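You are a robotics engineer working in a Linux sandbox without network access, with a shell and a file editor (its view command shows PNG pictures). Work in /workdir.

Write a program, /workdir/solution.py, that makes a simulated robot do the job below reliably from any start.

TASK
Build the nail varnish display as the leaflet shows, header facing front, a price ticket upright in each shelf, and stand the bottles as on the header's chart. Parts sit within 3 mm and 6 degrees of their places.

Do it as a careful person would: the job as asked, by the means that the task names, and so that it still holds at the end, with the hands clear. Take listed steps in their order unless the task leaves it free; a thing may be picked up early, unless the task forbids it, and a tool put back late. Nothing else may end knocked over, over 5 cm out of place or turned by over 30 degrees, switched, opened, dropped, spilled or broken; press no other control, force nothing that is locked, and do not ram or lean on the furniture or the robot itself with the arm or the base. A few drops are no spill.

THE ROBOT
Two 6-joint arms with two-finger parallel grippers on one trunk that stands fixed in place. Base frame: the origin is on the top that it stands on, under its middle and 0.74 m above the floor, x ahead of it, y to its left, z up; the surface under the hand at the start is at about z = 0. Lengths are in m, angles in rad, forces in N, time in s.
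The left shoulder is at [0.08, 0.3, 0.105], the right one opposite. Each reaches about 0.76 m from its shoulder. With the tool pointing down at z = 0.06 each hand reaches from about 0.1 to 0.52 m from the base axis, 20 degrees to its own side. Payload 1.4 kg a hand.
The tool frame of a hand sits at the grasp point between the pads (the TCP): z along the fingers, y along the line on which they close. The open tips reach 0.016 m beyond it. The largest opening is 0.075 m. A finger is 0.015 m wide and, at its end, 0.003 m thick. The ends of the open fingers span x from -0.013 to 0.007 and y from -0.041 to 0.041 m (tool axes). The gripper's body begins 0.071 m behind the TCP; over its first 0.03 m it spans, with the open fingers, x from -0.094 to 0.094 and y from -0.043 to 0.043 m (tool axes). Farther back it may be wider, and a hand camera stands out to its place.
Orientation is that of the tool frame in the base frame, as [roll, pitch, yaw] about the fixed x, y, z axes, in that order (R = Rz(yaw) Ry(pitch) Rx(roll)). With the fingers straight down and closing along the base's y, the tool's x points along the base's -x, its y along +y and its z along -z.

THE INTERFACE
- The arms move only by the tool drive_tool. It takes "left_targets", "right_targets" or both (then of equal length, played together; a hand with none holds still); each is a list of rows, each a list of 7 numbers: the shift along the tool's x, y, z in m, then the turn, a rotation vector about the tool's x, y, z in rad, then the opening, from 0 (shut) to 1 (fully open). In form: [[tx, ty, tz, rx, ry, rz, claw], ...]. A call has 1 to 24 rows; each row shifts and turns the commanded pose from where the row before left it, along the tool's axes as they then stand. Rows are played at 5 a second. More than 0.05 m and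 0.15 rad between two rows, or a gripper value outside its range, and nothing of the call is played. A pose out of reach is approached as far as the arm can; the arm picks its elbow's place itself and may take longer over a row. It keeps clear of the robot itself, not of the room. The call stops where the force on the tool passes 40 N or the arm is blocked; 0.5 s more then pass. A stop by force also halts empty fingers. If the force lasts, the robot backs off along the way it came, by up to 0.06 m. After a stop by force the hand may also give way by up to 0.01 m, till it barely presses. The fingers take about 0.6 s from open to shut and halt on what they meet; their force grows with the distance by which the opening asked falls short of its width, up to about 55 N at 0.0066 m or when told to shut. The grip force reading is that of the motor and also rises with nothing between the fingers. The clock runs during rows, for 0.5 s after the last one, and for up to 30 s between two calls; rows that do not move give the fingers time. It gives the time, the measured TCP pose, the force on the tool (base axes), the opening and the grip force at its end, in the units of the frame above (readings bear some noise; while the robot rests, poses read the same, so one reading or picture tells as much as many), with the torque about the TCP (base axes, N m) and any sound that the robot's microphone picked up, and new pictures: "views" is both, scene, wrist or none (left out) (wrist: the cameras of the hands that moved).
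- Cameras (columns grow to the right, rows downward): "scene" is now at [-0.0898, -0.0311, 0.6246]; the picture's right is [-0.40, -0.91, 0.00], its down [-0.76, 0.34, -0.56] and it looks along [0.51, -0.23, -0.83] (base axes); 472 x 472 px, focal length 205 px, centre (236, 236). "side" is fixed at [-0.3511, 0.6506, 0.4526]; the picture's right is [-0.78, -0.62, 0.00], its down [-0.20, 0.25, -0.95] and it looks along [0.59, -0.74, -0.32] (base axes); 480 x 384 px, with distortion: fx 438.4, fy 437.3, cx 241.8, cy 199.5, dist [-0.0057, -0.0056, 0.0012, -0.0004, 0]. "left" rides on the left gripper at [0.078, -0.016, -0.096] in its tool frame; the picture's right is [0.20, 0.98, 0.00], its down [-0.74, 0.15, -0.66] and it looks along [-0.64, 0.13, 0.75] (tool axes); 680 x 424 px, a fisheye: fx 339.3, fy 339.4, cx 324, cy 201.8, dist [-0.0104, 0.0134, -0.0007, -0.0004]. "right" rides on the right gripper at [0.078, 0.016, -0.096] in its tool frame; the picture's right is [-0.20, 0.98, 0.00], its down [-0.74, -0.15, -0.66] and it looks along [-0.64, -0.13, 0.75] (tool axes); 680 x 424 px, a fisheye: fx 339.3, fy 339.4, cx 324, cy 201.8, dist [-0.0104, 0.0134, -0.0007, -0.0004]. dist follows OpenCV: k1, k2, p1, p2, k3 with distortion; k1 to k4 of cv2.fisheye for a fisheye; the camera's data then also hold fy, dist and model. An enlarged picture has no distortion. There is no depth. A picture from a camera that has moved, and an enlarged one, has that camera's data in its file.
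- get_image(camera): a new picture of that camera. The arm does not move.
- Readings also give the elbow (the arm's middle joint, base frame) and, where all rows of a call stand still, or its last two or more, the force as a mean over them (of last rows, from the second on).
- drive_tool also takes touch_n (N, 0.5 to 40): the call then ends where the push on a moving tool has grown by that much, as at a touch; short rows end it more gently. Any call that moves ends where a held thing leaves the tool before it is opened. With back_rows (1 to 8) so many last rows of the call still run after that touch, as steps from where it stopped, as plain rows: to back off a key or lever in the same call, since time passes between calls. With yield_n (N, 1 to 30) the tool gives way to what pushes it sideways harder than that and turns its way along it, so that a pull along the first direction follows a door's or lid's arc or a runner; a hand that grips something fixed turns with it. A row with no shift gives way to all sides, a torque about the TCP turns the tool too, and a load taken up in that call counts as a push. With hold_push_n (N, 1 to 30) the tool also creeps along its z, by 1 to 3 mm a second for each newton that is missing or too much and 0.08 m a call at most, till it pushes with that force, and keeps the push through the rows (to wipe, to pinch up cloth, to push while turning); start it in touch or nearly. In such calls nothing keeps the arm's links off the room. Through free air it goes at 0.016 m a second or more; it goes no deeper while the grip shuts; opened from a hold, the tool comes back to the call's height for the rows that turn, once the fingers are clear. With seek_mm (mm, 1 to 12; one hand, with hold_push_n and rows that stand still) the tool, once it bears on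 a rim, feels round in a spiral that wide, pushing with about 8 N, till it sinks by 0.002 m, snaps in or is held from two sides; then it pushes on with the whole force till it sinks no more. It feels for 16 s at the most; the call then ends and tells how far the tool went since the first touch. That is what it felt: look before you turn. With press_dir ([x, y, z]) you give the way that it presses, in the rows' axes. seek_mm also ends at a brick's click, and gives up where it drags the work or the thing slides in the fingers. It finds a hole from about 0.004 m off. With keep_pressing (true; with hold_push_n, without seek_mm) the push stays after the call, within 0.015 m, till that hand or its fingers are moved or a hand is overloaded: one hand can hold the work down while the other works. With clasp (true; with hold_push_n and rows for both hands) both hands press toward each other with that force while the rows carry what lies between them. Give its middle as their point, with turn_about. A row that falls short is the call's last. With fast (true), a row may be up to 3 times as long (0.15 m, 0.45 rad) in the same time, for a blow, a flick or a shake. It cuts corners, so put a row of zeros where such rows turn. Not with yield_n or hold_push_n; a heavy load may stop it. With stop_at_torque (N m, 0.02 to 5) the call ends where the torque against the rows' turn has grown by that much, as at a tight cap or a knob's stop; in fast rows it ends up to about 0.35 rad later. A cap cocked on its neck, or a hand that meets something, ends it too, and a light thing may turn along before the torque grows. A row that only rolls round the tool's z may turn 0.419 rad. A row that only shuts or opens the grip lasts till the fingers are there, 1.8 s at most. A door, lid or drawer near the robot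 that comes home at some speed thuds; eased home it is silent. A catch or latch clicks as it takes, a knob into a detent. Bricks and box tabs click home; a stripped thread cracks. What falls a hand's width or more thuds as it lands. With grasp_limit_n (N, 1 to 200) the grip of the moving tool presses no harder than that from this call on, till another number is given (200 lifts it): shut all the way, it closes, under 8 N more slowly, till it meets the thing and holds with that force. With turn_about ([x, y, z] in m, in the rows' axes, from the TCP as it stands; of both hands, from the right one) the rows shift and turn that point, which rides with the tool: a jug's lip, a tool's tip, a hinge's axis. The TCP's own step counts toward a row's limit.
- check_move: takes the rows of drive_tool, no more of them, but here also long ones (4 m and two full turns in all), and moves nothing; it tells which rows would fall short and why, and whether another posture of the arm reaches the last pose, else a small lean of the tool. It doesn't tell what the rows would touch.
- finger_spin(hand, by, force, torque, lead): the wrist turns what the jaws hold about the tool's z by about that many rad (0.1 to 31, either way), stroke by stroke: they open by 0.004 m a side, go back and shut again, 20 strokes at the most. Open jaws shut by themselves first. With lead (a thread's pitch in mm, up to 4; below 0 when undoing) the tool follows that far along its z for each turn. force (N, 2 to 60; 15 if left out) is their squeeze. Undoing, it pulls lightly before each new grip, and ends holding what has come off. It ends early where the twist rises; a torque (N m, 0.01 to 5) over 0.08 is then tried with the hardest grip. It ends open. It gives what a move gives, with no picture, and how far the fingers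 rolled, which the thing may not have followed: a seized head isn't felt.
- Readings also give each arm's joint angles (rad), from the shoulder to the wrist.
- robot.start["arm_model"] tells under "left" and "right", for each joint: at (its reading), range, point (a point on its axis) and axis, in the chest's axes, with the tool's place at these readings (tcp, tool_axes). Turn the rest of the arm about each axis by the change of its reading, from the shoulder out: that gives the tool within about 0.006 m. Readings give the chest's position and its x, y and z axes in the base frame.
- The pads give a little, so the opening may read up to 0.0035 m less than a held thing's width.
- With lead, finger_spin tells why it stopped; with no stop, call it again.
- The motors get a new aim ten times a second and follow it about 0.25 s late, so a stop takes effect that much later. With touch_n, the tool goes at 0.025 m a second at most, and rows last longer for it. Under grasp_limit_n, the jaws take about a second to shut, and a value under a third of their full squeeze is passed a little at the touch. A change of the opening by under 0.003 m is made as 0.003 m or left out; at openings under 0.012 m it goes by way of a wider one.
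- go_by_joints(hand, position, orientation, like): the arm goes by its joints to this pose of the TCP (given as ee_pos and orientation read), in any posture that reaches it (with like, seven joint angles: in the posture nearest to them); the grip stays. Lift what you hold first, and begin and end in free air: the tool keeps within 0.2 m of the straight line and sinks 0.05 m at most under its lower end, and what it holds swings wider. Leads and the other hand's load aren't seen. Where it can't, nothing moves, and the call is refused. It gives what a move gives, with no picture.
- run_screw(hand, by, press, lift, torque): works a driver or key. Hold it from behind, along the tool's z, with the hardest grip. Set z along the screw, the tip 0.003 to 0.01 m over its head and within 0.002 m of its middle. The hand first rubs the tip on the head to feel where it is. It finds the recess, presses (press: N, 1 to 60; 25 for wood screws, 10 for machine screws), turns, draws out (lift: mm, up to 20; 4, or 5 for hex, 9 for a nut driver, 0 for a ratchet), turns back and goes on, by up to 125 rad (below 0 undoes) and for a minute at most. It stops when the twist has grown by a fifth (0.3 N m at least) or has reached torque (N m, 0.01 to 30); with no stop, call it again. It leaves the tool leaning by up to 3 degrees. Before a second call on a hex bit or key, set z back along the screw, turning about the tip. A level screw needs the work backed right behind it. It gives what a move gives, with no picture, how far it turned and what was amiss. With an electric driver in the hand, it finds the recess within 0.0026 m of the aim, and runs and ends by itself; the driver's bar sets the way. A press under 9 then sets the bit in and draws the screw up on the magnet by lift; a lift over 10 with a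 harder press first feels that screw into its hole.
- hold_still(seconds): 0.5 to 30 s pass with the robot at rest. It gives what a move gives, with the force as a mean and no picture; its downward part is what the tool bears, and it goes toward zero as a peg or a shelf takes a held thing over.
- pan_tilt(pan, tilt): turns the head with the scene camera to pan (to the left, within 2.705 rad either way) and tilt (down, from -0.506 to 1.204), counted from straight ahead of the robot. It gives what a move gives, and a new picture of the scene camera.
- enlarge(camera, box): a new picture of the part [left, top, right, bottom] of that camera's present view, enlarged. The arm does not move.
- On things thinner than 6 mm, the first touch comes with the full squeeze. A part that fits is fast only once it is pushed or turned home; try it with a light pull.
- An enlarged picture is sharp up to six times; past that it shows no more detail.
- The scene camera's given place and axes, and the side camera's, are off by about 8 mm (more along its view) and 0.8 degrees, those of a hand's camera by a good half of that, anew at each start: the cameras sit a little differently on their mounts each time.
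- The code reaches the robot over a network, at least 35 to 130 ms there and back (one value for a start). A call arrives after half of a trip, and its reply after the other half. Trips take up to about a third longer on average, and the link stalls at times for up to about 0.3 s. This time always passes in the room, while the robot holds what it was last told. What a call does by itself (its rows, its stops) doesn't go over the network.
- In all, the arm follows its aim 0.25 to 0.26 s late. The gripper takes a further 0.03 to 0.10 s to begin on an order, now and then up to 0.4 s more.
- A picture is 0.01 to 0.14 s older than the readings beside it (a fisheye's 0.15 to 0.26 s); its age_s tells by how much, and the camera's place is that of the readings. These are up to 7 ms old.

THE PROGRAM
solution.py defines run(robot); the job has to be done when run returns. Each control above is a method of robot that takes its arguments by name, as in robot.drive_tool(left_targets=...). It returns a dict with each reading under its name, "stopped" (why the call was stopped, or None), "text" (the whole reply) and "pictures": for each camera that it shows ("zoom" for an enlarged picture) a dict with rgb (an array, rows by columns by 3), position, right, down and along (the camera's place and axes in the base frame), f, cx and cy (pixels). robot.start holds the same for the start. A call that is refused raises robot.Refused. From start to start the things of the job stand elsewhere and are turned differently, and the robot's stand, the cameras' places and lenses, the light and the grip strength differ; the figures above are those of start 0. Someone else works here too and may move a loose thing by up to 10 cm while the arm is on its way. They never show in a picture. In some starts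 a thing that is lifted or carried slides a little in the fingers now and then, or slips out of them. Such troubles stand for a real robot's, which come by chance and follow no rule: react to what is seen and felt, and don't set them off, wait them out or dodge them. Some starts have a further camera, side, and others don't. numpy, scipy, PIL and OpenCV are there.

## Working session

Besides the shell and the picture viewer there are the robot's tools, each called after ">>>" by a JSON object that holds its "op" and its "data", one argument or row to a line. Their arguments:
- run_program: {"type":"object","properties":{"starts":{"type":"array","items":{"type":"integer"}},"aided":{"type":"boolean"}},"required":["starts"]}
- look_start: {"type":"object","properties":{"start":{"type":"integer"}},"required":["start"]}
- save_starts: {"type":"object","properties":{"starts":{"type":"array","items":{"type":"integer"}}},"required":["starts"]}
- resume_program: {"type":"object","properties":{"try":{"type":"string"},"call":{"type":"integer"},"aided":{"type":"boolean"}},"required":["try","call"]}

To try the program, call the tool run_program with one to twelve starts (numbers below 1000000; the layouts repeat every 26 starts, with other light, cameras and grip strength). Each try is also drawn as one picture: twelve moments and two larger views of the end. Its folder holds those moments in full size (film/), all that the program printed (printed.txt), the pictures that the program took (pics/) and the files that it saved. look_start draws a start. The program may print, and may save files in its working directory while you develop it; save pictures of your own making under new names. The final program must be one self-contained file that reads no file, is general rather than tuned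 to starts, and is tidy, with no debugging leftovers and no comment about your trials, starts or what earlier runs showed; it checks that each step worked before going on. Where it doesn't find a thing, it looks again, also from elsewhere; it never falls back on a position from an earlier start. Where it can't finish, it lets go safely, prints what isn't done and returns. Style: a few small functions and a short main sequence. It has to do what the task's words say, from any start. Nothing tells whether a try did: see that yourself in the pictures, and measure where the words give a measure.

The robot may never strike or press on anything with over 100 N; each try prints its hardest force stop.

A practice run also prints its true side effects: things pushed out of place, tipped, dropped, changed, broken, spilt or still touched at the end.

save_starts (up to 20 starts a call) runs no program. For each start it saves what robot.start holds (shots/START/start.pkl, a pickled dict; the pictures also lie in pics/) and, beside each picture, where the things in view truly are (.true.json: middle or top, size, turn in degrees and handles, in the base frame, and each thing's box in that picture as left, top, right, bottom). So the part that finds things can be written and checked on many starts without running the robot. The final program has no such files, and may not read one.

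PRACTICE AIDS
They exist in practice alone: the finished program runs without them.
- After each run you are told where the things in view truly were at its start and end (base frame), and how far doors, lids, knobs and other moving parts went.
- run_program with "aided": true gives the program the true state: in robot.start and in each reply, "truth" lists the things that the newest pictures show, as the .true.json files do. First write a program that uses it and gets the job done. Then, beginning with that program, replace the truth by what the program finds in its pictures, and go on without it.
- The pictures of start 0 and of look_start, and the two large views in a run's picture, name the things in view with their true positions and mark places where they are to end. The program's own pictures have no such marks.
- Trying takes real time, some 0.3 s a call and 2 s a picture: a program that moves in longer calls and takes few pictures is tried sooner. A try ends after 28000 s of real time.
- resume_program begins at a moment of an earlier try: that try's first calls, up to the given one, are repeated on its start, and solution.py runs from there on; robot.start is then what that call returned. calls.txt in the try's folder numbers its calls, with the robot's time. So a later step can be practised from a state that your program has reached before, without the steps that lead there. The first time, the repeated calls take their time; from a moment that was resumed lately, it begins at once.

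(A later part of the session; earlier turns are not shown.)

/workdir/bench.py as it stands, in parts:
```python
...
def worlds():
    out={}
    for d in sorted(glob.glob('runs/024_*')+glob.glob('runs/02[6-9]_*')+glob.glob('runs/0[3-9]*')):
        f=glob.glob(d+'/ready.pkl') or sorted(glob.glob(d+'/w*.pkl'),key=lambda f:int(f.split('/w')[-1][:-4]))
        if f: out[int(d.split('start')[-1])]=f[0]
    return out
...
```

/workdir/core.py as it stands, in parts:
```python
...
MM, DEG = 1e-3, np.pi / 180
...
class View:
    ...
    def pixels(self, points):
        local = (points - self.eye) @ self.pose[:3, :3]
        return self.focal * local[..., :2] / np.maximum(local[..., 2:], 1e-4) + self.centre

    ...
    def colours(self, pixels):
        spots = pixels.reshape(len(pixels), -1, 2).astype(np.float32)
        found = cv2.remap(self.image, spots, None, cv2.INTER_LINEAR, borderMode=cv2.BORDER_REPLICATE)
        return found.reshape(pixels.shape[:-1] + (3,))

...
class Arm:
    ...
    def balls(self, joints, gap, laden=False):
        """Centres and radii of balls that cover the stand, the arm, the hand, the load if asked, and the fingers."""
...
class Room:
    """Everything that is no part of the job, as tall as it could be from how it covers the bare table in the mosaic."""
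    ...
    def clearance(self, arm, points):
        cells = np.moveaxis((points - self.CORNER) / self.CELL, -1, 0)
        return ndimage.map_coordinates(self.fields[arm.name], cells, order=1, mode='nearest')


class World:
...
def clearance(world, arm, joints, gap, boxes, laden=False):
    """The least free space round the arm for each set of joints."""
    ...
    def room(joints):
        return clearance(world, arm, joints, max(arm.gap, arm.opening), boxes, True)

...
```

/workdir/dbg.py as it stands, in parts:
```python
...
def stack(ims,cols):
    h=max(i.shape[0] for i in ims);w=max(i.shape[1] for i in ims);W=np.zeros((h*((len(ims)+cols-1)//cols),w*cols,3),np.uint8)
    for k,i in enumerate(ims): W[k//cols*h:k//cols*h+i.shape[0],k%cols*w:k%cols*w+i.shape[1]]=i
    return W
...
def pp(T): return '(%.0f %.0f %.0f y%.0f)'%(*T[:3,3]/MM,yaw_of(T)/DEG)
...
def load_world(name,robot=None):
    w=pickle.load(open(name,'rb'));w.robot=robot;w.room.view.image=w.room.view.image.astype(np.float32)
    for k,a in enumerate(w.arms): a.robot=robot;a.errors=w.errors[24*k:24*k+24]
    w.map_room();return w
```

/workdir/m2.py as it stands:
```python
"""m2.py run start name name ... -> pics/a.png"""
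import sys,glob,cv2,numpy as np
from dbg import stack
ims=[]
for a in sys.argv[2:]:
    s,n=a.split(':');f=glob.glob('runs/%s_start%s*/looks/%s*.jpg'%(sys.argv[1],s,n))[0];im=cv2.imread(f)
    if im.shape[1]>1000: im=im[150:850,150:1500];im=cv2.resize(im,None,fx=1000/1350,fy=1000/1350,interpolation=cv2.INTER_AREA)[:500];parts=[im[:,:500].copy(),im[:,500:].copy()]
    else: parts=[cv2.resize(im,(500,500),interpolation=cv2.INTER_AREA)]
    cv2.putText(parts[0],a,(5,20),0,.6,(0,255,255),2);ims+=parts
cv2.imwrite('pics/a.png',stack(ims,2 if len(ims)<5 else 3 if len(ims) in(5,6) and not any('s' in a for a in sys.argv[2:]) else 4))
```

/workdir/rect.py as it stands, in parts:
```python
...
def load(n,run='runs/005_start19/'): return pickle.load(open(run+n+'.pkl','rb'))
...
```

>>> {"op": "run_program", "data": {
  "starts": [148,150,151,152,153,154,155,164],
  "aided": true
}}

```text
start 148: the program ran to its end; ended at 157 s after 102 calls; force stops 0; side effects: none; picture: runs/029_start148/film.png
truly, at the start (base frame, m): black display base middle [0.387, 0.064, 0.013], turned -2.0 degrees; purple stepped side middle [0.412, -0.076, 0.062], turned -91.0 degrees; purple stepped side middle [0.411, -0.132, 0.062], turned -91.0 degrees; white shelf bar middle [0.228, 0.24, 0.008], turned 106.0 degrees; white shelf bar middle [0.349, 0.276, 0.008], turned -104.0 degrees; white shelf bar middle [0.62, 0.269, 0.008], turned 51.0 degrees; pink header card middle [0.488, 0.357, 0.074], turned -98.0 degrees; yellow price ticket middle [0.357, -0.23, 0.023], turned -92.0 degrees; yellow price ticket middle [0.407, -0.232, 0.023], turned -92.0 degrees; yellow price ticket middle [0.457, -0.233, 0.023], turned -92.0 degrees; red nail varnish middle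 [0.296, -0.159, 0.033], turned -88.0 degrees; pink nail varnish middle [0.178, -0.06, 0.033], turned -52.0 degrees; orange nail varnish middle [0.114, -0.166, 0.033], turned -93.0 degrees; yellow nail varnish middle [0.297, -0.058, 0.033], turned -80.0 degrees; green nail varnish middle [0.175, 0.008, 0.033], turned 34.0 degrees; teal nail varnish middle [0.206, -0.176, 0.033], turned -93.0 degrees
truly, at the end (base frame, m): black display base middle [0.387, 0.064, 0.013], turned -2.0 degrees; purple stepped side middle [0.412, -0.076, 0.062], turned -91.0 degrees; purple stepped side middle [0.411, -0.132, 0.062], turned -91.0 degrees; white shelf bar middle [0.228, 0.24, 0.008], turned 106.0 degrees; white shelf bar middle [0.349, 0.276, 0.008], turned -104.0 degrees; white shelf bar middle [0.62, 0.269, 0.008], turned 51.0 degrees; pink header card middle [0.488, 0.357, 0.074], turned -98.0 degrees; yellow price ticket middle [0.357, -0.23, 0.023], turned -92.0 degrees; yellow price ticket middle [0.407, -0.232, 0.023], turned -92.0 degrees; yellow price ticket middle [0.457, -0.233, 0.023], turned -92.0 degrees; red nail varnish middle [0.296, -0.159, 0.033], turned -88.0 degrees; pink nail varnish middle [0.178, -0.06, 0.033], turned -52.0 degrees; orange nail varnish middle [0.114, -0.166, 0.033], turned -93.0 degrees; yellow nail varnish middle [0.297, -0.058, 0.033], turned -80.0 degrees; green nail varnish middle [0.175, 0.008, 0.033], turned 34.0 degrees; teal nail varnish middle [0.206, -0.176, 0.033], turned -93.0 degrees

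start 150: the program ran to its end; ended at 162 s after 102 calls; force stops 0; side effects: none; picture: runs/029_start150/film.png
truly, at the start (base frame, m): black display base middle [0.415, -0.204, 0.013], turned -7.0 degrees; purple stepped side middle [0.445, -0.391, 0.062], turned -89.0 degrees; purple stepped side middle [0.446, -0.447, 0.062], turned -89.0 degrees; white shelf bar middle [0.12, -0.08, 0.008], turned 111.0 degrees; white shelf bar middle [0.396, 0.046, 0.008], turned -91.0 degrees; white shelf bar middle [0.243, 0.023, 0.008], turned 86.0 degrees; pink header card middle [0.524, 0.028, 0.074], turned -115.0 degrees; yellow price ticket middle [0.377, -0.555, 0.023], turned -91.0 degrees; yellow price ticket middle [0.427, -0.556, 0.023], turned -91.0 degrees; yellow price ticket middle [0.477, -0.557, 0.023], turned -91.0 degrees; red nail varnish middle [0.313, -0.469, 0.033], turned -107.0 degrees; pink nail varnish middle [0.171, -0.359, 0.033], turned -54.0 degrees; orange nail varnish middle [0.33, -0.613, 0.033], turned -113.0 degrees; yellow nail varnish middle [0.277, -0.228, 0.033], turned 164.0 degrees; green nail varnish middle [0.262, -0.284, 0.033], turned -75.0 degrees; teal nail varnish middle [0.33, -0.521, 0.033], turned -96.0 degrees
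truly, at the end (base frame, m): black display base middle [0.415, -0.204, 0.013], turned -7.0 degrees; purple stepped side middle [0.445, -0.391, 0.062], turned -89.0 degrees; purple stepped side middle [0.446, -0.447, 0.062], turned -89.0 degrees; white shelf bar middle [0.12, -0.08, 0.008], turned 111.0 degrees; white shelf bar middle [0.396, 0.046, 0.008], turned -91.0 degrees; white shelf bar middle [0.243, 0.023, 0.008], turned 86.0 degrees; pink header card middle [0.524, 0.028, 0.074], turned -115.0 degrees; yellow price ticket middle [0.377, -0.555, 0.023], turned -91.0 degrees; yellow price ticket middle [0.427, -0.556, 0.023], turned -91.0 degrees; yellow price ticket middle [0.477, -0.557, 0.023], turned -91.0 degrees; red nail varnish middle [0.313, -0.469, 0.033], turned -107.0 degrees; pink nail varnish middle [0.171, -0.359, 0.033], turned -54.0 degrees; orange nail varnish middle [0.33, -0.613, 0.033], turned -113.0 degrees; yellow nail varnish middle [0.277, -0.228, 0.033], turned 164.0 degrees; green nail varnish middle [0.262, -0.284, 0.033], turned -75.0 degrees; teal nail varnish middle [0.33, -0.521, 0.033], turned -96.0 degrees

start 151: the program ran to its end; ended at 156 s after 97 calls; force stops 0; side effects: none; picture: runs/029_start151/film.png
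truly, at the start (base frame, m): black display base middle [0.411, -0.209, 0.013], turned 72.0 degrees; purple stepped side middle [0.429, -0.371, 0.062], turned -86.0 degrees; purple stepped side middle [0.433, -0.427, 0.062], turned -86.0 degrees; white shelf bar middle [0.225, -0.025, 0.008], turned -87.0 degrees; white shelf bar middle [0.35, 0.091, 0.008], turned -134.0 degrees; white shelf bar middle [0.104, -0.134, 0.008], turned -59.0 degrees; pink header card middle [0.545, 0.011, 0.074], turned -87.0 degrees; yellow price ticket middle [0.38, -0.558, 0.023], turned -72.0 degrees; yellow price ticket middle [0.428, -0.543, 0.023], turned -72.0 degrees; yellow price ticket middle [0.476, -0.528, 0.023], turned -72.0 degrees; red nail varnish middle [0.295, -0.473, 0.033], turned -57.0 degrees; pink nail varnish middle [0.187, -0.373, 0.033], turned -75.0 degrees; orange nail varnish middle [0.224, -0.595, 0.033], turned -75.0 degrees; yellow nail varnish middle [0.251, -0.234, 0.033], turned -58.0 degrees; green nail varnish middle [0.242, -0.361, 0.033], turned 134.0 degrees; teal nail varnish middle [0.181, -0.52, 0.033], turned -92.0 degrees
truly, at the end (base frame, m): black display base middle [0.411, -0.209, 0.013], turned 72.0 degrees; purple stepped side middle [0.429, -0.371, 0.062], turned -86.0 degrees; purple stepped side middle [0.433, -0.427, 0.062], turned -86.0 degrees; white shelf bar middle [0.225, -0.025, 0.008], turned -87.0 degrees; white shelf bar middle [0.35, 0.091, 0.008], turned -134.0 degrees; white shelf bar middle [0.104, -0.134, 0.008], turned -59.0 degrees; pink header card middle [0.545, 0.011, 0.074], turned -87.0 degrees; yellow price ticket middle [0.38, -0.558, 0.023], turned -72.0 degrees; yellow price ticket middle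 [0.428, -0.543, 0.023], turned -72.0 degrees; yellow price ticket middle [0.476, -0.528, 0.023], turned -72.0 degrees; red nail varnish middle [0.295, -0.473, 0.033], turned -57.0 degrees; pink nail varnish middle [0.187, -0.373, 0.033], turned -75.0 degrees; orange nail varnish middle [0.224, -0.595, 0.033], turned -75.0 degrees; yellow nail varnish middle [0.251, -0.234, 0.033], turned -58.0 degrees; green nail varnish middle [0.242, -0.361, 0.033], turned 134.0 degrees; teal nail varnish middle [0.181, -0.52, 0.033], turned -92.0 degrees

start 152: the program ran to its end; ended at 356 s after 153 calls; force stops 0; side effects: none; picture: runs/029_start152/film.png
truly, at the start (base frame, m): black display base middle [0.393, -0.317, 0.013], turned -176.0 degrees; purple stepped side middle [0.434, -0.456, 0.062], turned -95.0 degrees; purple stepped side middle [0.429, -0.512, 0.062], turned -95.0 degrees; white shelf bar middle [0.113, -0.101, 0.008], turned -67.0 degrees; white shelf bar middle [0.373, -0.087, 0.008], turned -87.0 degrees; white shelf bar middle [0.58, -0.079, 0.008], turned 88.0 degrees; pink header card middle [0.512, -0.064, 0.074], turned -86.0 degrees; yellow price ticket middle [0.383, -0.636, 0.023], turned -126.0 degrees; yellow price ticket middle [0.423, -0.665, 0.023], turned -126.0 degrees; yellow price ticket middle [0.464, -0.694, 0.023], turned -126.0 degrees; red nail varnish middle [0.183, -0.57, 0.033], turned 27.0 degrees; pink nail varnish middle [0.107, -0.51, 0.033], turned -105.0 degrees; orange nail varnish middle [0.109, -0.636, 0.033], turned -54.0 degrees; yellow nail varnish middle [0.192, -0.419, 0.033], turned -112.0 degrees; green nail varnish middle [0.273, -0.443, 0.033], turned -110.0 degrees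; teal nail varnish middle [0.306, -0.57, 0.033], turned 154.0 degrees
truly, at the end (base frame, m): black display base middle [0.393, -0.317, 0.013], turned -176.0 degrees; purple stepped side middle [0.434, -0.456, 0.062], turned -95.0 degrees; purple stepped side middle [0.429, -0.512, 0.062], turned -95.0 degrees; white shelf bar middle [0.113, -0.101, 0.008], turned -67.0 degrees; white shelf bar middle [0.373, -0.087, 0.008], turned -87.0 degrees; white shelf bar middle [0.58, -0.079, 0.008], turned 88.0 degrees; pink header card middle [0.512, -0.064, 0.074], turned -86.0 degrees; yellow price ticket middle [0.383, -0.636, 0.023], turned -126.0 degrees; yellow price ticket middle [0.423, -0.665, 0.023], turned -126.0 degrees; yellow price ticket middle [0.464, -0.694, 0.023], turned -126.0 degrees; red nail varnish middle [0.183, -0.57, 0.033], turned 27.0 degrees; pink nail varnish middle [0.107, -0.51, 0.033], turned -105.0 degrees; orange nail varnish middle [0.109, -0.636, 0.033], turned -54.0 degrees; yellow nail varnish middle [0.192, -0.419, 0.033], turned -112.0 degrees; green nail varnish middle [0.273, -0.443, 0.033], turned -110.0 degrees; teal nail varnish middle [0.306, -0.57, 0.033], turned 154.0 degrees

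start 153: the program ran to its end; ended at 161 s after 97 calls; force stops 0; side effects: none; picture: runs/029_start153/film.png
truly, at the start (base frame, m): black display base middle [0.356, 0.031, 0.013], turned 11.0 degrees; purple stepped side middle [0.422, -0.16, 0.062], turned -102.0 degrees; purple stepped side middle [0.411, -0.215, 0.062], turned -102.0 degrees; white shelf bar middle [0.143, 0.005, 0.008], turned 129.0 degrees; white shelf bar middle [0.245, 0.252, 0.008], turned 81.0 degrees; white shelf bar middle [0.614, 0.059, 0.008], turned -80.0 degrees; pink header card middle [0.49, 0.229, 0.074], turned -91.0 degrees; yellow price ticket middle [0.379, -0.328, 0.023], turned -72.0 degrees; yellow price ticket middle [0.426, -0.313, 0.023], turned -72.0 degrees; yellow price ticket middle [0.474, -0.298, 0.023], turned -72.0 degrees; red nail varnish middle [0.284, -0.26, 0.033], turned -93.0 degrees; pink nail varnish middle [0.18, -0.191, 0.033], turned -126.0 degrees; orange nail varnish middle [0.205, -0.398, 0.033], turned 136.0 degrees; yellow nail varnish middle [0.284, -0.114, 0.033], turned 37.0 degrees; green nail varnish middle [0.159, -0.108, 0.033], turned -73.0 degrees; teal nail varnish middle [0.286, -0.317, 0.033], turned -92.0 degrees
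truly, at the end (base frame, m): black display base middle [0.356, 0.031, 0.013], turned 11.0 degrees; purple stepped side middle [0.422, -0.16, 0.062], turned -102.0 degrees; purple stepped side middle [0.411, -0.215, 0.062], turned -102.0 degrees; white shelf bar middle [0.143, 0.005, 0.008], turned 129.0 degrees; white shelf bar middle [0.245, 0.252, 0.008], turned 81.0 degrees; white shelf bar middle [0.614, 0.059, 0.008], turned -80.0 degrees; pink header card middle [0.49, 0.229, 0.074], turned -91.0 degrees; yellow price ticket middle [0.379, -0.328, 0.023], turned -72.0 degrees; yellow price ticket middle [0.426, -0.313, 0.023], turned -72.0 degrees; yellow price ticket middle [0.474, -0.298, 0.023], turned -72.0 degrees; red nail varnish middle [0.284, -0.26, 0.033], turned -93.0 degrees; pink nail varnish middle [0.18, -0.191, 0.033], turned -126.0 degrees; orange nail varnish middle [0.205, -0.398, 0.033], turned 136.0 degrees; yellow nail varnish middle [0.284, -0.114, 0.033], turned 37.0 degrees; green nail varnish middle [0.159, -0.108, 0.033], turned -73.0 degrees; teal nail varnish middle [0.286, -0.317, 0.033], turned -92.0 degrees

start 154: the program ran to its end; ended at 302 s after 179 calls; force stops 1, the hardest at 40 N; side effects: none; picture: runs/029_start154/film.png
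truly, at the start (base frame, m): black display base middle [0.22, 0.075, 0.013], turned -6.0 degrees; purple stepped side middle [0.426, -0.083, 0.062], turned -95.0 degrees; purple stepped side middle [0.421, -0.138, 0.062], turned -95.0 degrees; white shelf bar middle [0.258, 0.378, 0.008], turned 39.0 degrees; white shelf bar middle [0.609, 0.171, 0.008], turned -90.0 degrees; white shelf bar middle [0.395, 0.369, 0.008], turned -101.0 degrees; pink header card middle [0.52, 0.34, 0.074], turned -71.0 degrees; yellow price ticket middle [0.404, -0.237, 0.023], turned -114.0 degrees; yellow price ticket middle [0.45, -0.258, 0.023], turned -114.0 degrees; yellow price ticket middle [0.496, -0.278, 0.023], turned -114.0 degrees; red nail varnish middle [0.194, -0.145, 0.033], turned -84.0 degrees; pink nail varnish middle [0.131, -0.075, 0.033], turned 55.0 degrees; orange nail varnish middle [0.143, -0.198, 0.033], turned -117.0 degrees; yellow nail varnish middle [0.411, 0.04, 0.033], turned 118.0 degrees; green nail varnish middle [0.251, -0.053, 0.033], turned -103.0 degrees; teal nail varnish middle [0.328, -0.18, 0.033], turned -100.0 degrees
truly, at the end (base frame, m): black display base middle [0.22, 0.075, 0.013], turned -6.0 degrees; purple stepped side middle [0.426, -0.083, 0.062], turned -95.0 degrees; purple stepped side middle [0.421, -0.138, 0.062], turned -95.0 degrees; white shelf bar middle [0.258, 0.378, 0.008], turned 39.0 degrees; white shelf bar middle [0.609, 0.171, 0.008], turned -90.0 degrees; white shelf bar middle [0.395, 0.369, 0.008], turned -101.0 degrees; pink header card middle [0.52, 0.34, 0.074], turned -71.0 degrees; yellow price ticket middle [0.404, -0.237, 0.023], turned -114.0 degrees; yellow price ticket middle [0.45,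 -0.258, 0.023], turned -114.0 degrees; yellow price ticket middle [0.496, -0.278, 0.023], turned -114.0 degrees; red nail varnish middle [0.194, -0.145, 0.033], turned -84.0 degrees; pink nail varnish middle [0.131, -0.075, 0.033], turned 55.0 degrees; orange nail varnish middle [0.143, -0.198, 0.033], turned -117.0 degrees; yellow nail varnish middle [0.411, 0.04, 0.033], turned 118.0 degrees; green nail varnish middle [0.251, -0.053, 0.033], turned -103.0 degrees; teal nail varnish middle [0.328, -0.18, 0.033], turned -100.0 degrees

start 155: the program ran to its end; ended at 149 s after 93 calls; force stops 0; side effects: none; picture: runs/029_start155/film.png
truly, at the start (base frame, m): black display base middle [0.36, 0.142, 0.013], turned 172.0 degrees; purple stepped side middle [0.43, -0.062, 0.062], turned -75.0 degrees; purple stepped side middle [0.444, -0.116, 0.062], turned -75.0 degrees; white shelf bar middle [0.132, 0.148, 0.008], turned 30.0 degrees; white shelf bar middle [0.386, 0.406, 0.008], turned 93.0 degrees; white shelf bar middle [0.573, 0.175, 0.008], turned -4.0 degrees; pink header card middle [0.476, 0.357, 0.074], turned -101.0 degrees; yellow price ticket middle [0.383, -0.243, 0.023], turned -82.0 degrees; yellow price ticket middle [0.432, -0.236, 0.023], turned -82.0 degrees; yellow price ticket middle [0.482, -0.228, 0.023], turned -82.0 degrees; red nail varnish middle [0.329, -0.148, 0.033], turned -95.0 degrees; pink nail varnish middle [0.247, -0.165, 0.033], turned 127.0 degrees; orange nail varnish middle [0.225, -0.308, 0.033], turned -105.0 degrees; yellow nail varnish middle [0.308, 0.006, 0.033], turned -104.0 degrees; green nail varnish middle [0.227, -0.012, 0.033], turned -117.0 degrees; teal nail varnish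 middle [0.199, -0.16, 0.033], turned -101.0 degrees
truly, at the end (base frame, m): black display base middle [0.36, 0.142, 0.013], turned 172.0 degrees; purple stepped side middle [0.43, -0.062, 0.062], turned -75.0 degrees; purple stepped side middle [0.444, -0.116, 0.062], turned -75.0 degrees; white shelf bar middle [0.132, 0.148, 0.008], turned 30.0 degrees; white shelf bar middle [0.386, 0.406, 0.008], turned 93.0 degrees; white shelf bar middle [0.573, 0.175, 0.008], turned -4.0 degrees; pink header card middle [0.476, 0.357, 0.074], turned -101.0 degrees; yellow price ticket middle [0.383, -0.243, 0.023], turned -82.0 degrees; yellow price ticket middle [0.432, -0.236, 0.023], turned -82.0 degrees; yellow price ticket middle [0.482, -0.228, 0.023], turned -82.0 degrees; red nail varnish middle [0.329, -0.148, 0.033], turned -95.0 degrees; pink nail varnish middle [0.247, -0.165, 0.033], turned 127.0 degrees; orange nail varnish middle [0.225, -0.308, 0.033], turned -105.0 degrees; yellow nail varnish middle [0.308, 0.006, 0.033], turned -104.0 degrees; green nail varnish middle [0.227, -0.012, 0.033], turned -117.0 degrees; teal nail varnish middle [0.199, -0.16, 0.033], turned -101.0 degrees

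start 164: the program ran to its end; ended at 162 s after 100 calls; force stops 0; side effects: none; picture: runs/029_start164/film.png
truly, at the start (base frame, m): black display base middle [0.33, -0.307, 0.013], turned -83.0 degrees; purple stepped side middle [0.439, -0.472, 0.062], turned -97.0 degrees; purple stepped side middle [0.432, -0.528, 0.062], turned -97.0 degrees; white shelf bar middle [0.126, -0.109, 0.008], turned 35.0 degrees; white shelf bar middle [0.299, -0.049, 0.008], turned -102.0 degrees; white shelf bar middle [0.392, -0.043, 0.008], turned -98.0 degrees; pink header card middle [0.544, -0.166, 0.074], turned -78.0 degrees; yellow price ticket middle [0.382, -0.636, 0.023], turned -87.0 degrees; yellow price ticket middle [0.432, -0.633, 0.023], turned -87.0 degrees; yellow price ticket middle [0.482, -0.63, 0.023], turned -87.0 degrees; red nail varnish middle [0.296, -0.559, 0.033], turned -88.0 degrees; pink nail varnish middle [0.173, -0.564, 0.033], turned -106.0 degrees; orange nail varnish middle [0.278, -0.731, 0.033], turned -75.0 degrees; yellow nail varnish middle [0.311, -0.448, 0.033], turned -110.0 degrees; green nail varnish middle [0.186, -0.382, 0.033], turned -76.0 degrees; teal nail varnish middle [0.334, -0.61, 0.033], turned -82.0 degrees
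truly, at the end (base frame, m): black display base middle [0.33, -0.307, 0.013], turned -83.0 degrees; purple stepped side middle [0.439, -0.472, 0.062], turned -97.0 degrees; purple stepped side middle [0.432, -0.528, 0.062], turned -97.0 degrees; white shelf bar middle [0.126, -0.109, 0.008], turned 35.0 degrees; white shelf bar middle [0.299, -0.049, 0.008], turned -102.0 degrees; white shelf bar middle [0.392, -0.043, 0.008], turned -98.0 degrees; pink header card middle [0.544, -0.166, 0.074], turned -78.0 degrees; yellow price ticket middle [0.382, -0.636, 0.023], turned -87.0 degrees; yellow price ticket middle [0.432, -0.633, 0.023], turned -87.0 degrees; yellow price ticket middle [0.482, -0.63, 0.023], turned -87.0 degrees; red nail varnish middle [0.296, -0.559, 0.033], turned -88.0 degrees; pink nail varnish middle [0.173, -0.564, 0.033], turned -106.0 degrees; orange nail varnish middle [0.278, -0.731, 0.033], turned -75.0 degrees; yellow nail varnish middle [0.311, -0.448, 0.033], turned -110.0 degrees; green nail varnish middle [0.186, -0.382, 0.033], turned -76.0 degrees; teal nail varnish middle [0.334, -0.61, 0.033], turned -82.0 degrees
```

```bash
cd /workdir; python3 sumr.py 029; for d in runs/029_*; do echo $d; grep -E "survey missing| err " $d/log.txt | cut -c1-200; done
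```

```text
== 164 (L8) real 209 sim 161 
== 148 (L18) real 195 sim 156 
== 150 (L20) real 199 sim 162 
== 151 (L21) real 186 sim 156 
== 152 (L22) real 459 sim 356 
== 153 (L23) real 216 sim 161 
== 154 (L24) real 347 sim 302 
     c179 STOPPED stopped in row 19 (right hand): force on tool passed i
     c179 TEXT stops so far: 1, hardest at 40 N
     c179 T take_stock right arm: stopped in row 19 (right hand): f
     c179 CRASH ).T,
== 155 (L25) real 202 sim 149 
runs/029_start148
  54   13 c19 survey missing ['side']
 195  156 c102 err ba(2,-13) si(3,-14) si(1,-14) sh(3,-12) sh(4,-13) sh(5,-15) he(3,-14) ti(-1,-14) ti(3,-15) ti(2,-14) bo(-1,-14) bo(4,-12) bo(-1,-13) bo(-1,-13) bo(8,-7) bo(-1,-13)
runs/029_start150
  63   17 c19 survey missing []
 199  162 c102 err ba(16,-1) si(19,-2) si(19,-5) sh(15,-5) sh(14,-3) sh(15,-4) he(12,1) ti(20,-6) ti(20,-5) ti(21,-6) bo(19,-3) bo(11,-8) bo(21,-2) bo(16,-2) bo(17,-3) bo(20,-2)
runs/029_start151
  59   17 c19 survey missing []
 186  156 c97 err ba(1,-3) si(2,-3) si(2,-2) sh(-1,-1) sh(-1,-3) sh(-1,-1) he(0,-1) ti(2,-2) ti(3,-2) ti(3,-2) bo(1,-2) bo(1,-1) bo(0,-2) bo(1,-2) bo(-4,1) bo(1,-2)
runs/029_start152
  62   17 c19 survey missing ['shelf', 'bottle']
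 459  356 c153 err ba(1,8) si(1,8) si(-0,8) sh(1,8) sh(2,11) sh(4,11) he(0,10) ti(1,7) ti(4,7) ti(2,5) bo(-1,8) bo(-1,7) bo(4,10) bo(0,7) bo(1,8) bo(1,8)
runs/029_start153
  59   13 c17 survey missing ['side']
 216  161 c97 err ba(-15,-2) si(-12,-1) si(-12,-1) sh(-14,-5) sh(-18,-6) sh(-14,0) he(-18,-2) ti(-10,-2) ti(-10,-1) ti(-8,-0) bo(-11,-5) bo(-13,-4) bo(-11,-7) bo(-14,-4) bo(-14,-5) bo(-11,-5)
runs/029_start154
  54   13 c17 survey missing ['side']
runs/029_start155
  58   13 c18 survey missing []
 202  149 c93 err ba(-12,-10) si(-10,-9) si(-9,-9) sh(-12,-11) sh(-12,-6) sh(-12,-8) he(-14,-5) ti(-8,-9) ti(-5,-8) ti(-8,-8) bo(-11,-7) bo(-10,-7) bo(-11,-9) bo(-11,-7) bo(-10,-7) bo(-10,-7)
runs/029_start164
  68   17 c18 survey missing []
 209  161 c100 err ba(7,9) si(9,7) si(9,7) sh(6,12) sh(6,11) sh(7,10) he(12,10) ti(9,7) ti(10,7) ti(10,8) bo(9,7) bo(8,10) bo(11,5) bo(6,11) bo(9,13) bo(9,7)
```

```bash
cd /workdir; rm -rf runs/028_start164; cut -c1-200 runs/029_start154/log.txt | head -58 | awk 'NR<3 || NR>14' | cut -c1-150; python3 - <<'E'
from dbg import *
w=load_world('runs/029_start154/ready.pkl')
print([(t.kind,pp(t.pose),t.sure) for t in w.things if t.kind!='bottle'])
for a in w.arms: print(a.name,pp(a.tool),np.round(a.joints/DEG))
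E
python3 m2.py 029 154:001 154:020 154:030 154:040
```

```text
  54   13 c17 survey missing ['side']
  65   33 c20 look 002 right ba:0.82/0.95 
 155  119 c69 look 015 left ba:0.77/1.00 
 167  127 c72 look 016 left ba:0.71/0.84 
 179  137 c77 look 017 left ba:0.74/0.78 
 188  146 c80 look 018 left  
 201  156 c85 look 019 right  
 205  159 c88 look 020 right  
 208  163 c91 look 021 right  
 217  171 c96 look 022 right ba:0.53/0.07 bo:0.44/1.00 sh:0.35/0.66 si:0.30/0.49 
 222  176 c99 look 023 right ba:0.51/0.15 
 228  180 c102 look 024 right ba:0.64/0.52 si:0.43/0.78 
 233  184 c105 look 025 right bo:0.41/0.62 si:0.41/0.79 
 238  189 c108 look 026 right ba:0.73/0.31 bo:0.34/0.53 
 244  192 c111 look 027 right ba:0.78/0.42 
 250  198 c114 look 028 right ba:0.66/0.18 si:0.35/0.84 
 256  202 c117 look 029 right ba:0.69/0.69 bo:0.37/0.42 
 262  206 c120 look 030 right ba:0.70/0.33 
 266  211 c123 look 031 right ba:0.81/0.10 bo:0.40/0.35 sh:0.39/0.32 
 271  215 c126 look 032 right ba:0.64/0.16 
 277  220 c129 look 033 right ba:0.72/0.69 
 284  227 c132 look 034 right ba:0.68/0.14 
 294  240 c139 look 035 left  
 303  252 c146 look 036 right  
 307  255 c149 look 037 right  
 310  258 c152 look 038 right si:0.35/0.31 
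 314  261 c155 look 039 right  
 319  266 c158 look 040 right  
 329  278 c165 look 041 left  
 335  286 c170 look 042 left bo:0.39/0.41 
 339  290 c173 look 043 left  
 347  302 c179 STOPPED stopped in row 19 (right hand): the force on the tool passed its limit at 40 N (the readings are from after the stop); the comm
 347  302 c179 TEXT stops so far: 1, the hardest at 40 N
 347  302 c179 TEXT stopped in row 19 (right hand): the force on the tool passed its limit at 40 N (the readings are from after the stop); the command
 347  302 c179 TROUBLE in take_stock right arm: stopped in row 19 (right hand): the force on the tool passed its limit at 40 N (the readings are from 
 347  302 c179 CRASH ).T,
    ~~~~~~~~~^^^^^^^^^^^^^^^^^^^^^^^^^^^^^^^^^^^^^^^^^^^^^^^^^^^^^^^^^^^^^^^^^^^^^^^^^^^^^^^^^
              1. * (room[picks.astype(int)] < 18 * MM))
              ^^^^^^^^^^^^^^^^^^^^^^^^^^^^^^^^^^^^^^^^^
  File "/workdir/core.py", line 684, in glide
    self.play(np.where(self.guard_room(shaken)[:, None] > 0, shaken, path))
    ~~~~~~~~~^^^^^^^^^^^^^^^^^^^^^^^^^^^^^^^^^^^^^^^^^^^^^^^^^^^^^^^^^^^^^^
  File "/workdir/core.py", line 676, in play
    raise Trouble(f'{self.name} arm: {reply["stopped"]}')
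core.Trouble: right arm: stopped in row 19 (right hand): the force on the tool passed its limit at 40 N (the readings are from after the stop); the co

[('base', '(218 72 0 y-6)', True), ('header', '(516 338 7 y-71)', np.True_), ('ticket', '(406 -240 6 y65)', np.True_), ('ticket', '(495 -288 5 y65)', np.True_), ('ticket', '(451 -263 6 y-115)', np.True_), ('shelf', '(255 372 1 y40)', np.True_), ('shelf', '(394 368 1 y-101)', np.True_), ('shelf', '(610 166 2 y-89)', np.True_), ('side', '(421 -141 6 y-95)', np.True_)]
left (305 296 642 y-1) [ -0. -26.  70.  16.  -1.  -1.]
right (403 -411 275 y-150) [ -6.  -1.  81.  64. -18. -35.]
```

View /workdir/pics/a.png

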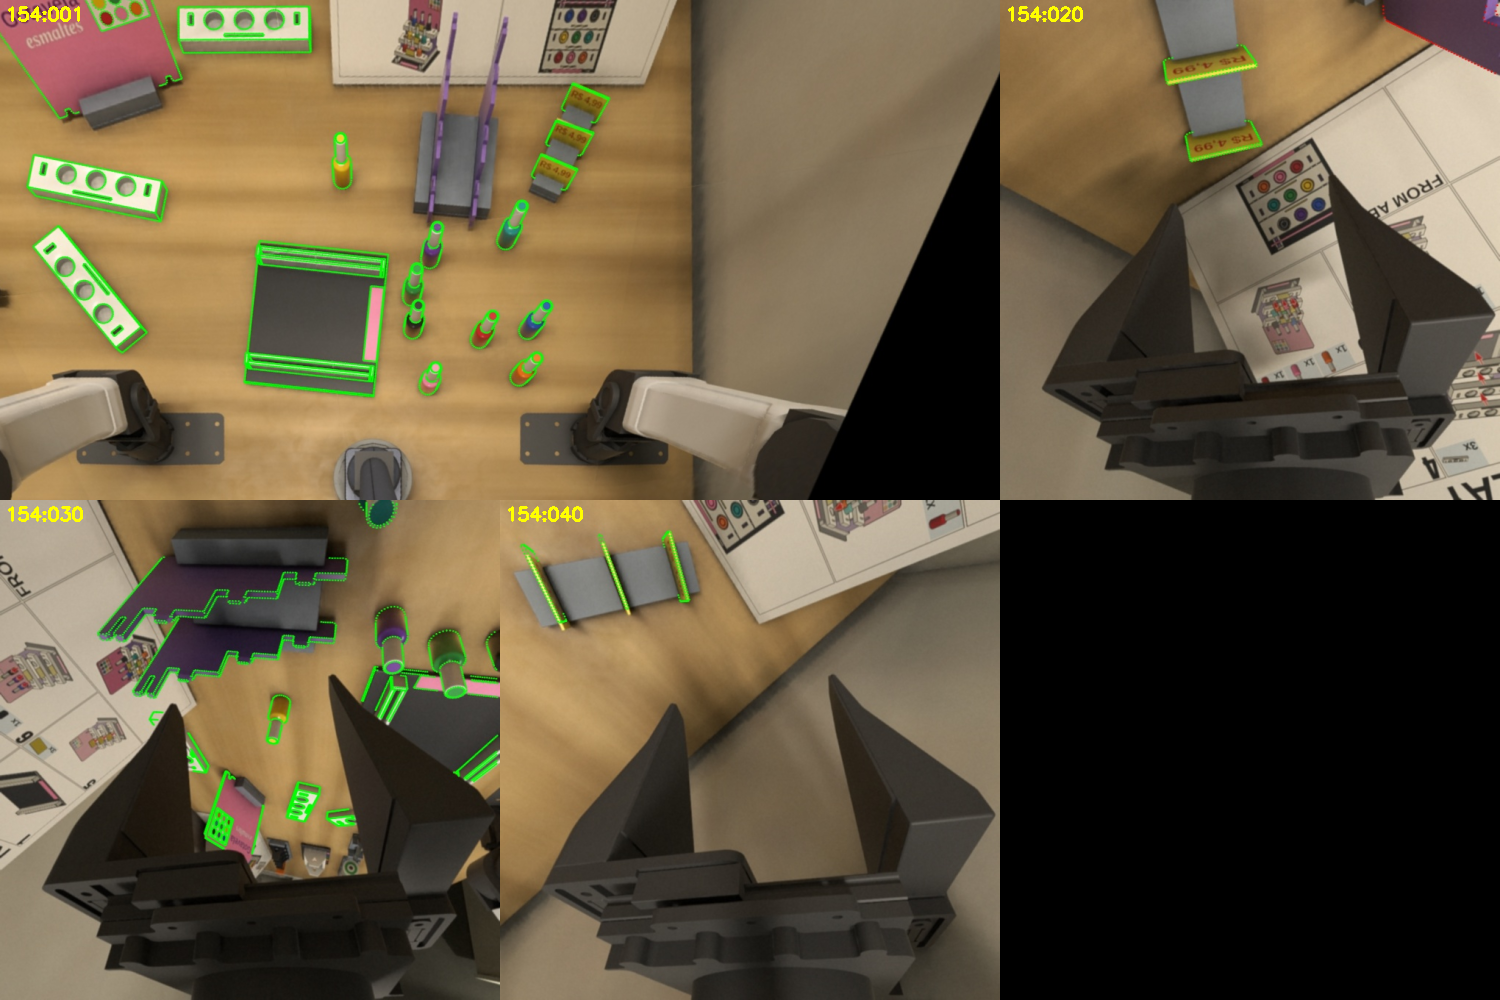

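```bash
cd /workdir; cut -c1-150 runs/029_start154/log.txt | sed -n 3,14p; grep -n "stopped in" runs/029_start154/log.txt | head -1 | cut -c150-500; tail -5 runs/029_start154/calls.txt | cut -c1-200; python3 - <<'E'
from dbg import *
w=load_world('runs/029_start154/ready.pkl')
a=w.arms[1];c,r=a.balls(a.joints,a.gap);cl=w.room.clearance(a,c)-r
for i in np.argsort(cl)[:5]: print(i,np.round(c[i]/MM),r[i]/MM,cl[i]/MM)
i=np.argmin(c[:,1]-r);print('most right',i,np.round(c[i]/MM),r[i]/MM)
for z in (.05,.15,.3,.45):
    y=np.arange(-.6,-.3,.005);print(z,[('%.0f'%(y[np.argmax(w.room.clearance(a,np.c_[0*y+x,y,0*y+z])>0)]/MM)) for x in (.1,.2,.3,.4,.5)])
E
python3 m2.py 029 154:024 154:025 154:028 154:033; ls runs/029_start154/film | tail -5
```

```text
  72   41 c25 look 003 right ba:0.74/0.94 
  77   46 c28 look 004 right ba:0.73/0.98 
  81   50 c31 look 005 right ba:0.74/0.81 
  88   54 c34 look 006 right ba:0.73/0.72 
  95   59 c37 look 007 right ba:0.80/0.94 
 101   64 c40 look 008 right ba:0.76/0.83 
 111   76 c45 look 009 right ba:0.73/0.78 
 122   89 c52 look 010 left ba:0.71/0.96 
 129   97 c57 look 011 left ba:0.75/1.00 
 133  103 c60 look 012 left ba:0.76/0.98 
 138  108 c63 look 013 left ba:0.77/0.99 
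 149  113 c66 look 014 left ba:0.76/0.97 ti:0.21/0.76 ti:0.43/0.35 
commanded pose is now the measured one
175 296.3 s drive_tool
176 296.4 s check_move
177 297.4 s drive_tool
178 297.6 s check_move
179 301.9 s drive_tool
53 [ 420. -448.  286.] 1.5 53.910873144865036
52 [ 417. -449.  285.] 1.5 54.074022233486176
54 [ 422. -446.  287.] 1.5 54.08172985911369
51 [ 415. -451.  284.] 1.5 54.328411132097244
62 [ 421. -444.  292.] 2.0 56.33544209599495
most right 51 [ 415. -451.  284.] 1.5
0.05 ['-485', '-505', '-560', '-600', '-485']
0.15 ['-485', '-505', '-560', '-600', '-495']
0.3 ['-485', '-505', '-560', '-600', '-600']
0.45 ['-485', '-505', '-560', '-600', '-590']
07_156s.png
08_191s.png
09_227s.png
10_266s.png
11_302s.png
```

View /workdir/pics/a.png

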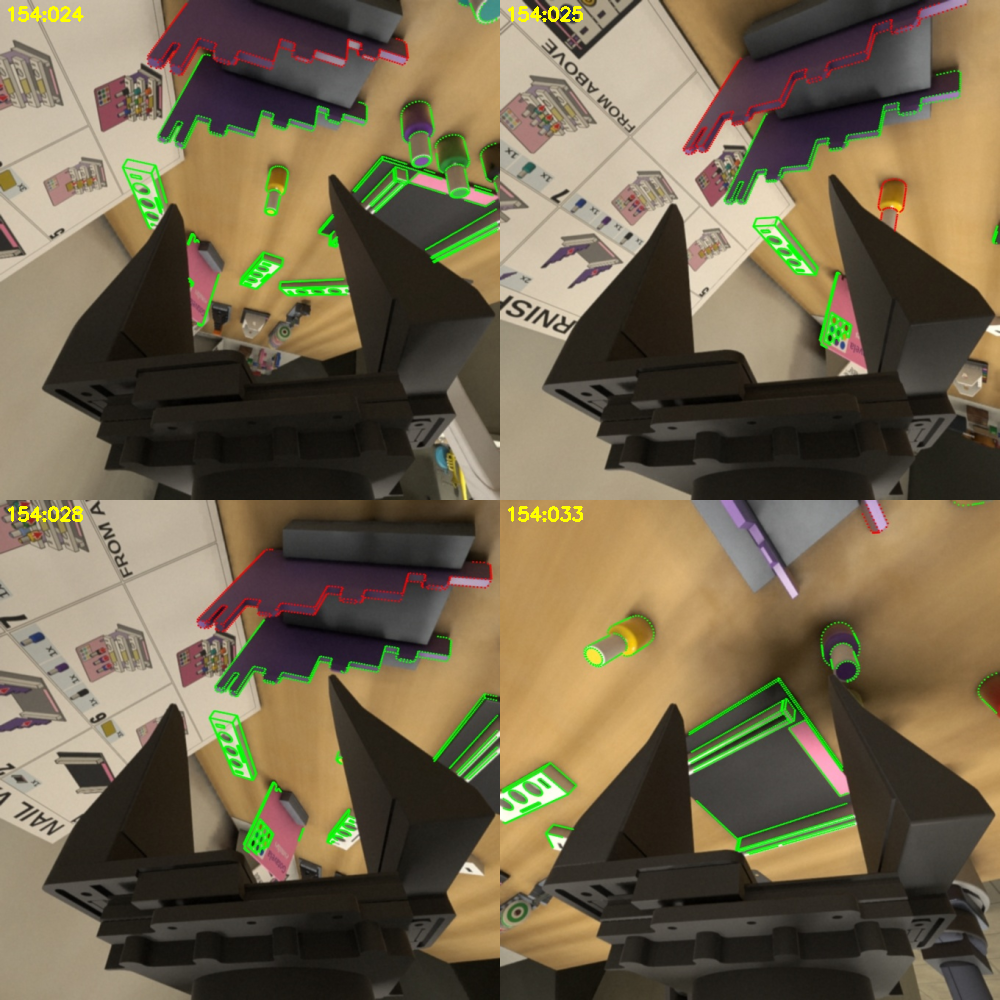

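```bash
cd /workdir; cat > t30.py <<'E'
from bench import *
ims=[]
for s,f in sorted(worlds().items(),key=lambda p:p[0]%26):
    w=pickle.load(open(f,'rb'));v=w.room.view;v.image=v.image.astype(np.float32);R=Room(v)
    col=np.clip(v.colours(v.pixels(R.floor)),0,255).astype(np.uint8)[...,::-1].copy()
    col[R.bare]=col[R.bare]//2+np.array([0,100,0],np.uint8)
    col[R.armed]=col[R.armed]//2+np.array([100,0,0],np.uint8)
    im=col[::-1,::-1][:,150:].copy();cv2.putText(im,'%d L%d'%(s,s%26),(2,12),0,.45,(0,255,255),1);ims.append(im)
cv2.imwrite('pics/a.png',stack(ims,7))
E
python3 t30.py
```

```text
(no output)
```

View /workdir/pics/a.png

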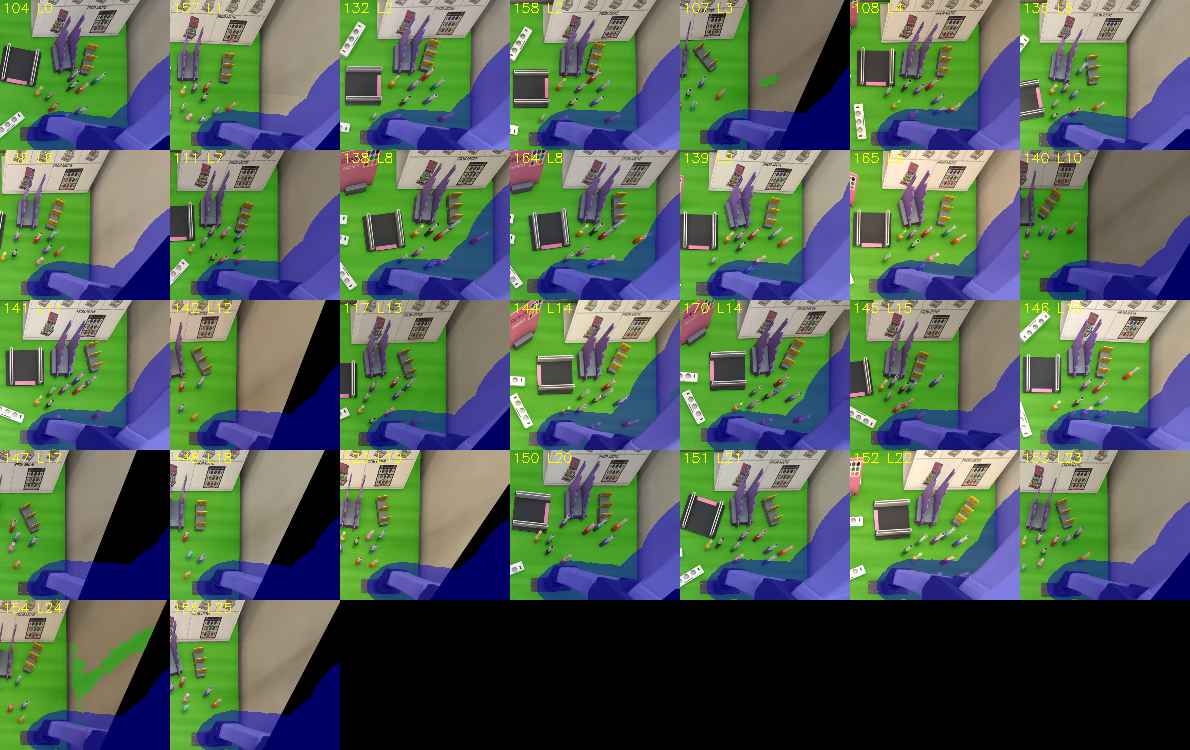

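```bash
cd /workdir; cat > t31.py <<'E'
from bench import *
for s,f in sorted(worlds().items(),key=lambda p:p[0]%26):
    w=pickle.load(open(f,'rb'));v=w.room.view;v.image=v.image.astype(np.float32);R=Room(v)
    hue, saturation, value = cv2.split(cv2.cvtColor(v.colours(v.pixels(R.floor)), cv2.COLOR_RGB2HSV))
    tints = np.dstack([np.cos(hue * DEG), np.sin(hue * DEG)]) * saturation[..., None]
    middle = (R.floor[..., 0] < .5) & (abs(R.floor[..., 1]) < .4)
    usual = np.median(tints[middle], 0);d=np.linalg.norm(tints - usual, axis=-1)/np.linalg.norm(usual)
    n=((d<.18)&~R.armed&(value > .35 * np.median(value[middle]))).sum(0);y=R.floor[0,:,1]
    k=np.argmax(n>20);old=np.argmax((R.bare&~R.armed).sum(0)>10)
    print('%d L%d end %.0f old %.0f'%(s,s%26,y[k]/MM,y[old]/MM),'wallmax',n[:k-1].max(initial=0),n[k-1:k+5],end=' | ' if s%2 else '\n')
E
python3 t31.py
```

```text
104 L0 end -735 old -735 wallmax 0 [ 0 41 56 48 44 41]
157 L1 end -545 old -550 wallmax 0 [11 67 48 47 45 42] | 132 L2 end -710 old -755 wallmax 19 [18 21 19 22 21 23]
158 L2 end -730 old -730 wallmax 1 [ 0 31 50 43 37 33]
107 L3 end -440 old -445 wallmax 0 [16 73 56 38 41 37] | 108 L4 end -740 old -745 wallmax 0 [12 64 62 58 57 53]
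135 L5 end -635 old -635 wallmax 1 [ 0 46 53 53 53 52] | 136 L6 end -550 old -550 wallmax 1 [ 1 54 59 56 51 46]
111 L7 end -640 old -640 wallmax 0 [ 0 58 45 48 46 48] | 138 L8 end -790 old -865 wallmax 19 [20 22 23 21 23 24]
164 L8 end -830 old -830 wallmax 0 [ 0 35 17 16 14 10]
139 L9 end -710 old -710 wallmax 1 [ 0 66 41 40 37 35] | 165 L9 end -730 old -730 wallmax 1 [ 1 71 65 64 63 64] | 140 L10 end -440 old -440 wallmax 0 [ 0 30 61 43 45 44]
141 L11 end -735 old -735 wallmax 0 [ 0 74 25 32 35 31] | 142 L12 end -435 old -435 wallmax 0 [ 0 39 91 90 88 83]
117 L13 end -630 old -630 wallmax 0 [ 0 87 68 70 60 59] | 144 L14 end -825 old -830 wallmax 1 [ 5 23 20 19 19 20]
170 L14 end -760 old -850 wallmax 18 [18 21 19 22 20 20]
145 L15 end -645 old -645 wallmax 0 [ 1 37 70 65 57 53] | 146 L16 end -745 old -750 wallmax 1 [ 3 45  9  7  7 12]
147 L17 end -425 old -425 wallmax 0 [ 0 98 69 69 65 61] | 148 L18 end -450 old -450 wallmax 0 [ 0 67 36 36 35 34]
123 L19 end -500 old -500 wallmax 0 [ 9 51 91 86 81 74] | 150 L20 end -735 old -735 wallmax 0 [ 0 62 28 25 26 26]
151 L21 end -735 old -735 wallmax 0 [ 0 37 27 25 22 20] | 152 L22 end -825 old -825 wallmax 1 [ 0 29 28 28 27 27]
153 L23 end -540 old -540 wallmax 0 [ 0 42 71 69 65 60] | 154 L24 end -430 old -850 wallmax 0 [11 98 95 93 91 87]
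155 L25 end -440 old -445 wallmax 0 [ 0 68 55 52 44 47] | 
```

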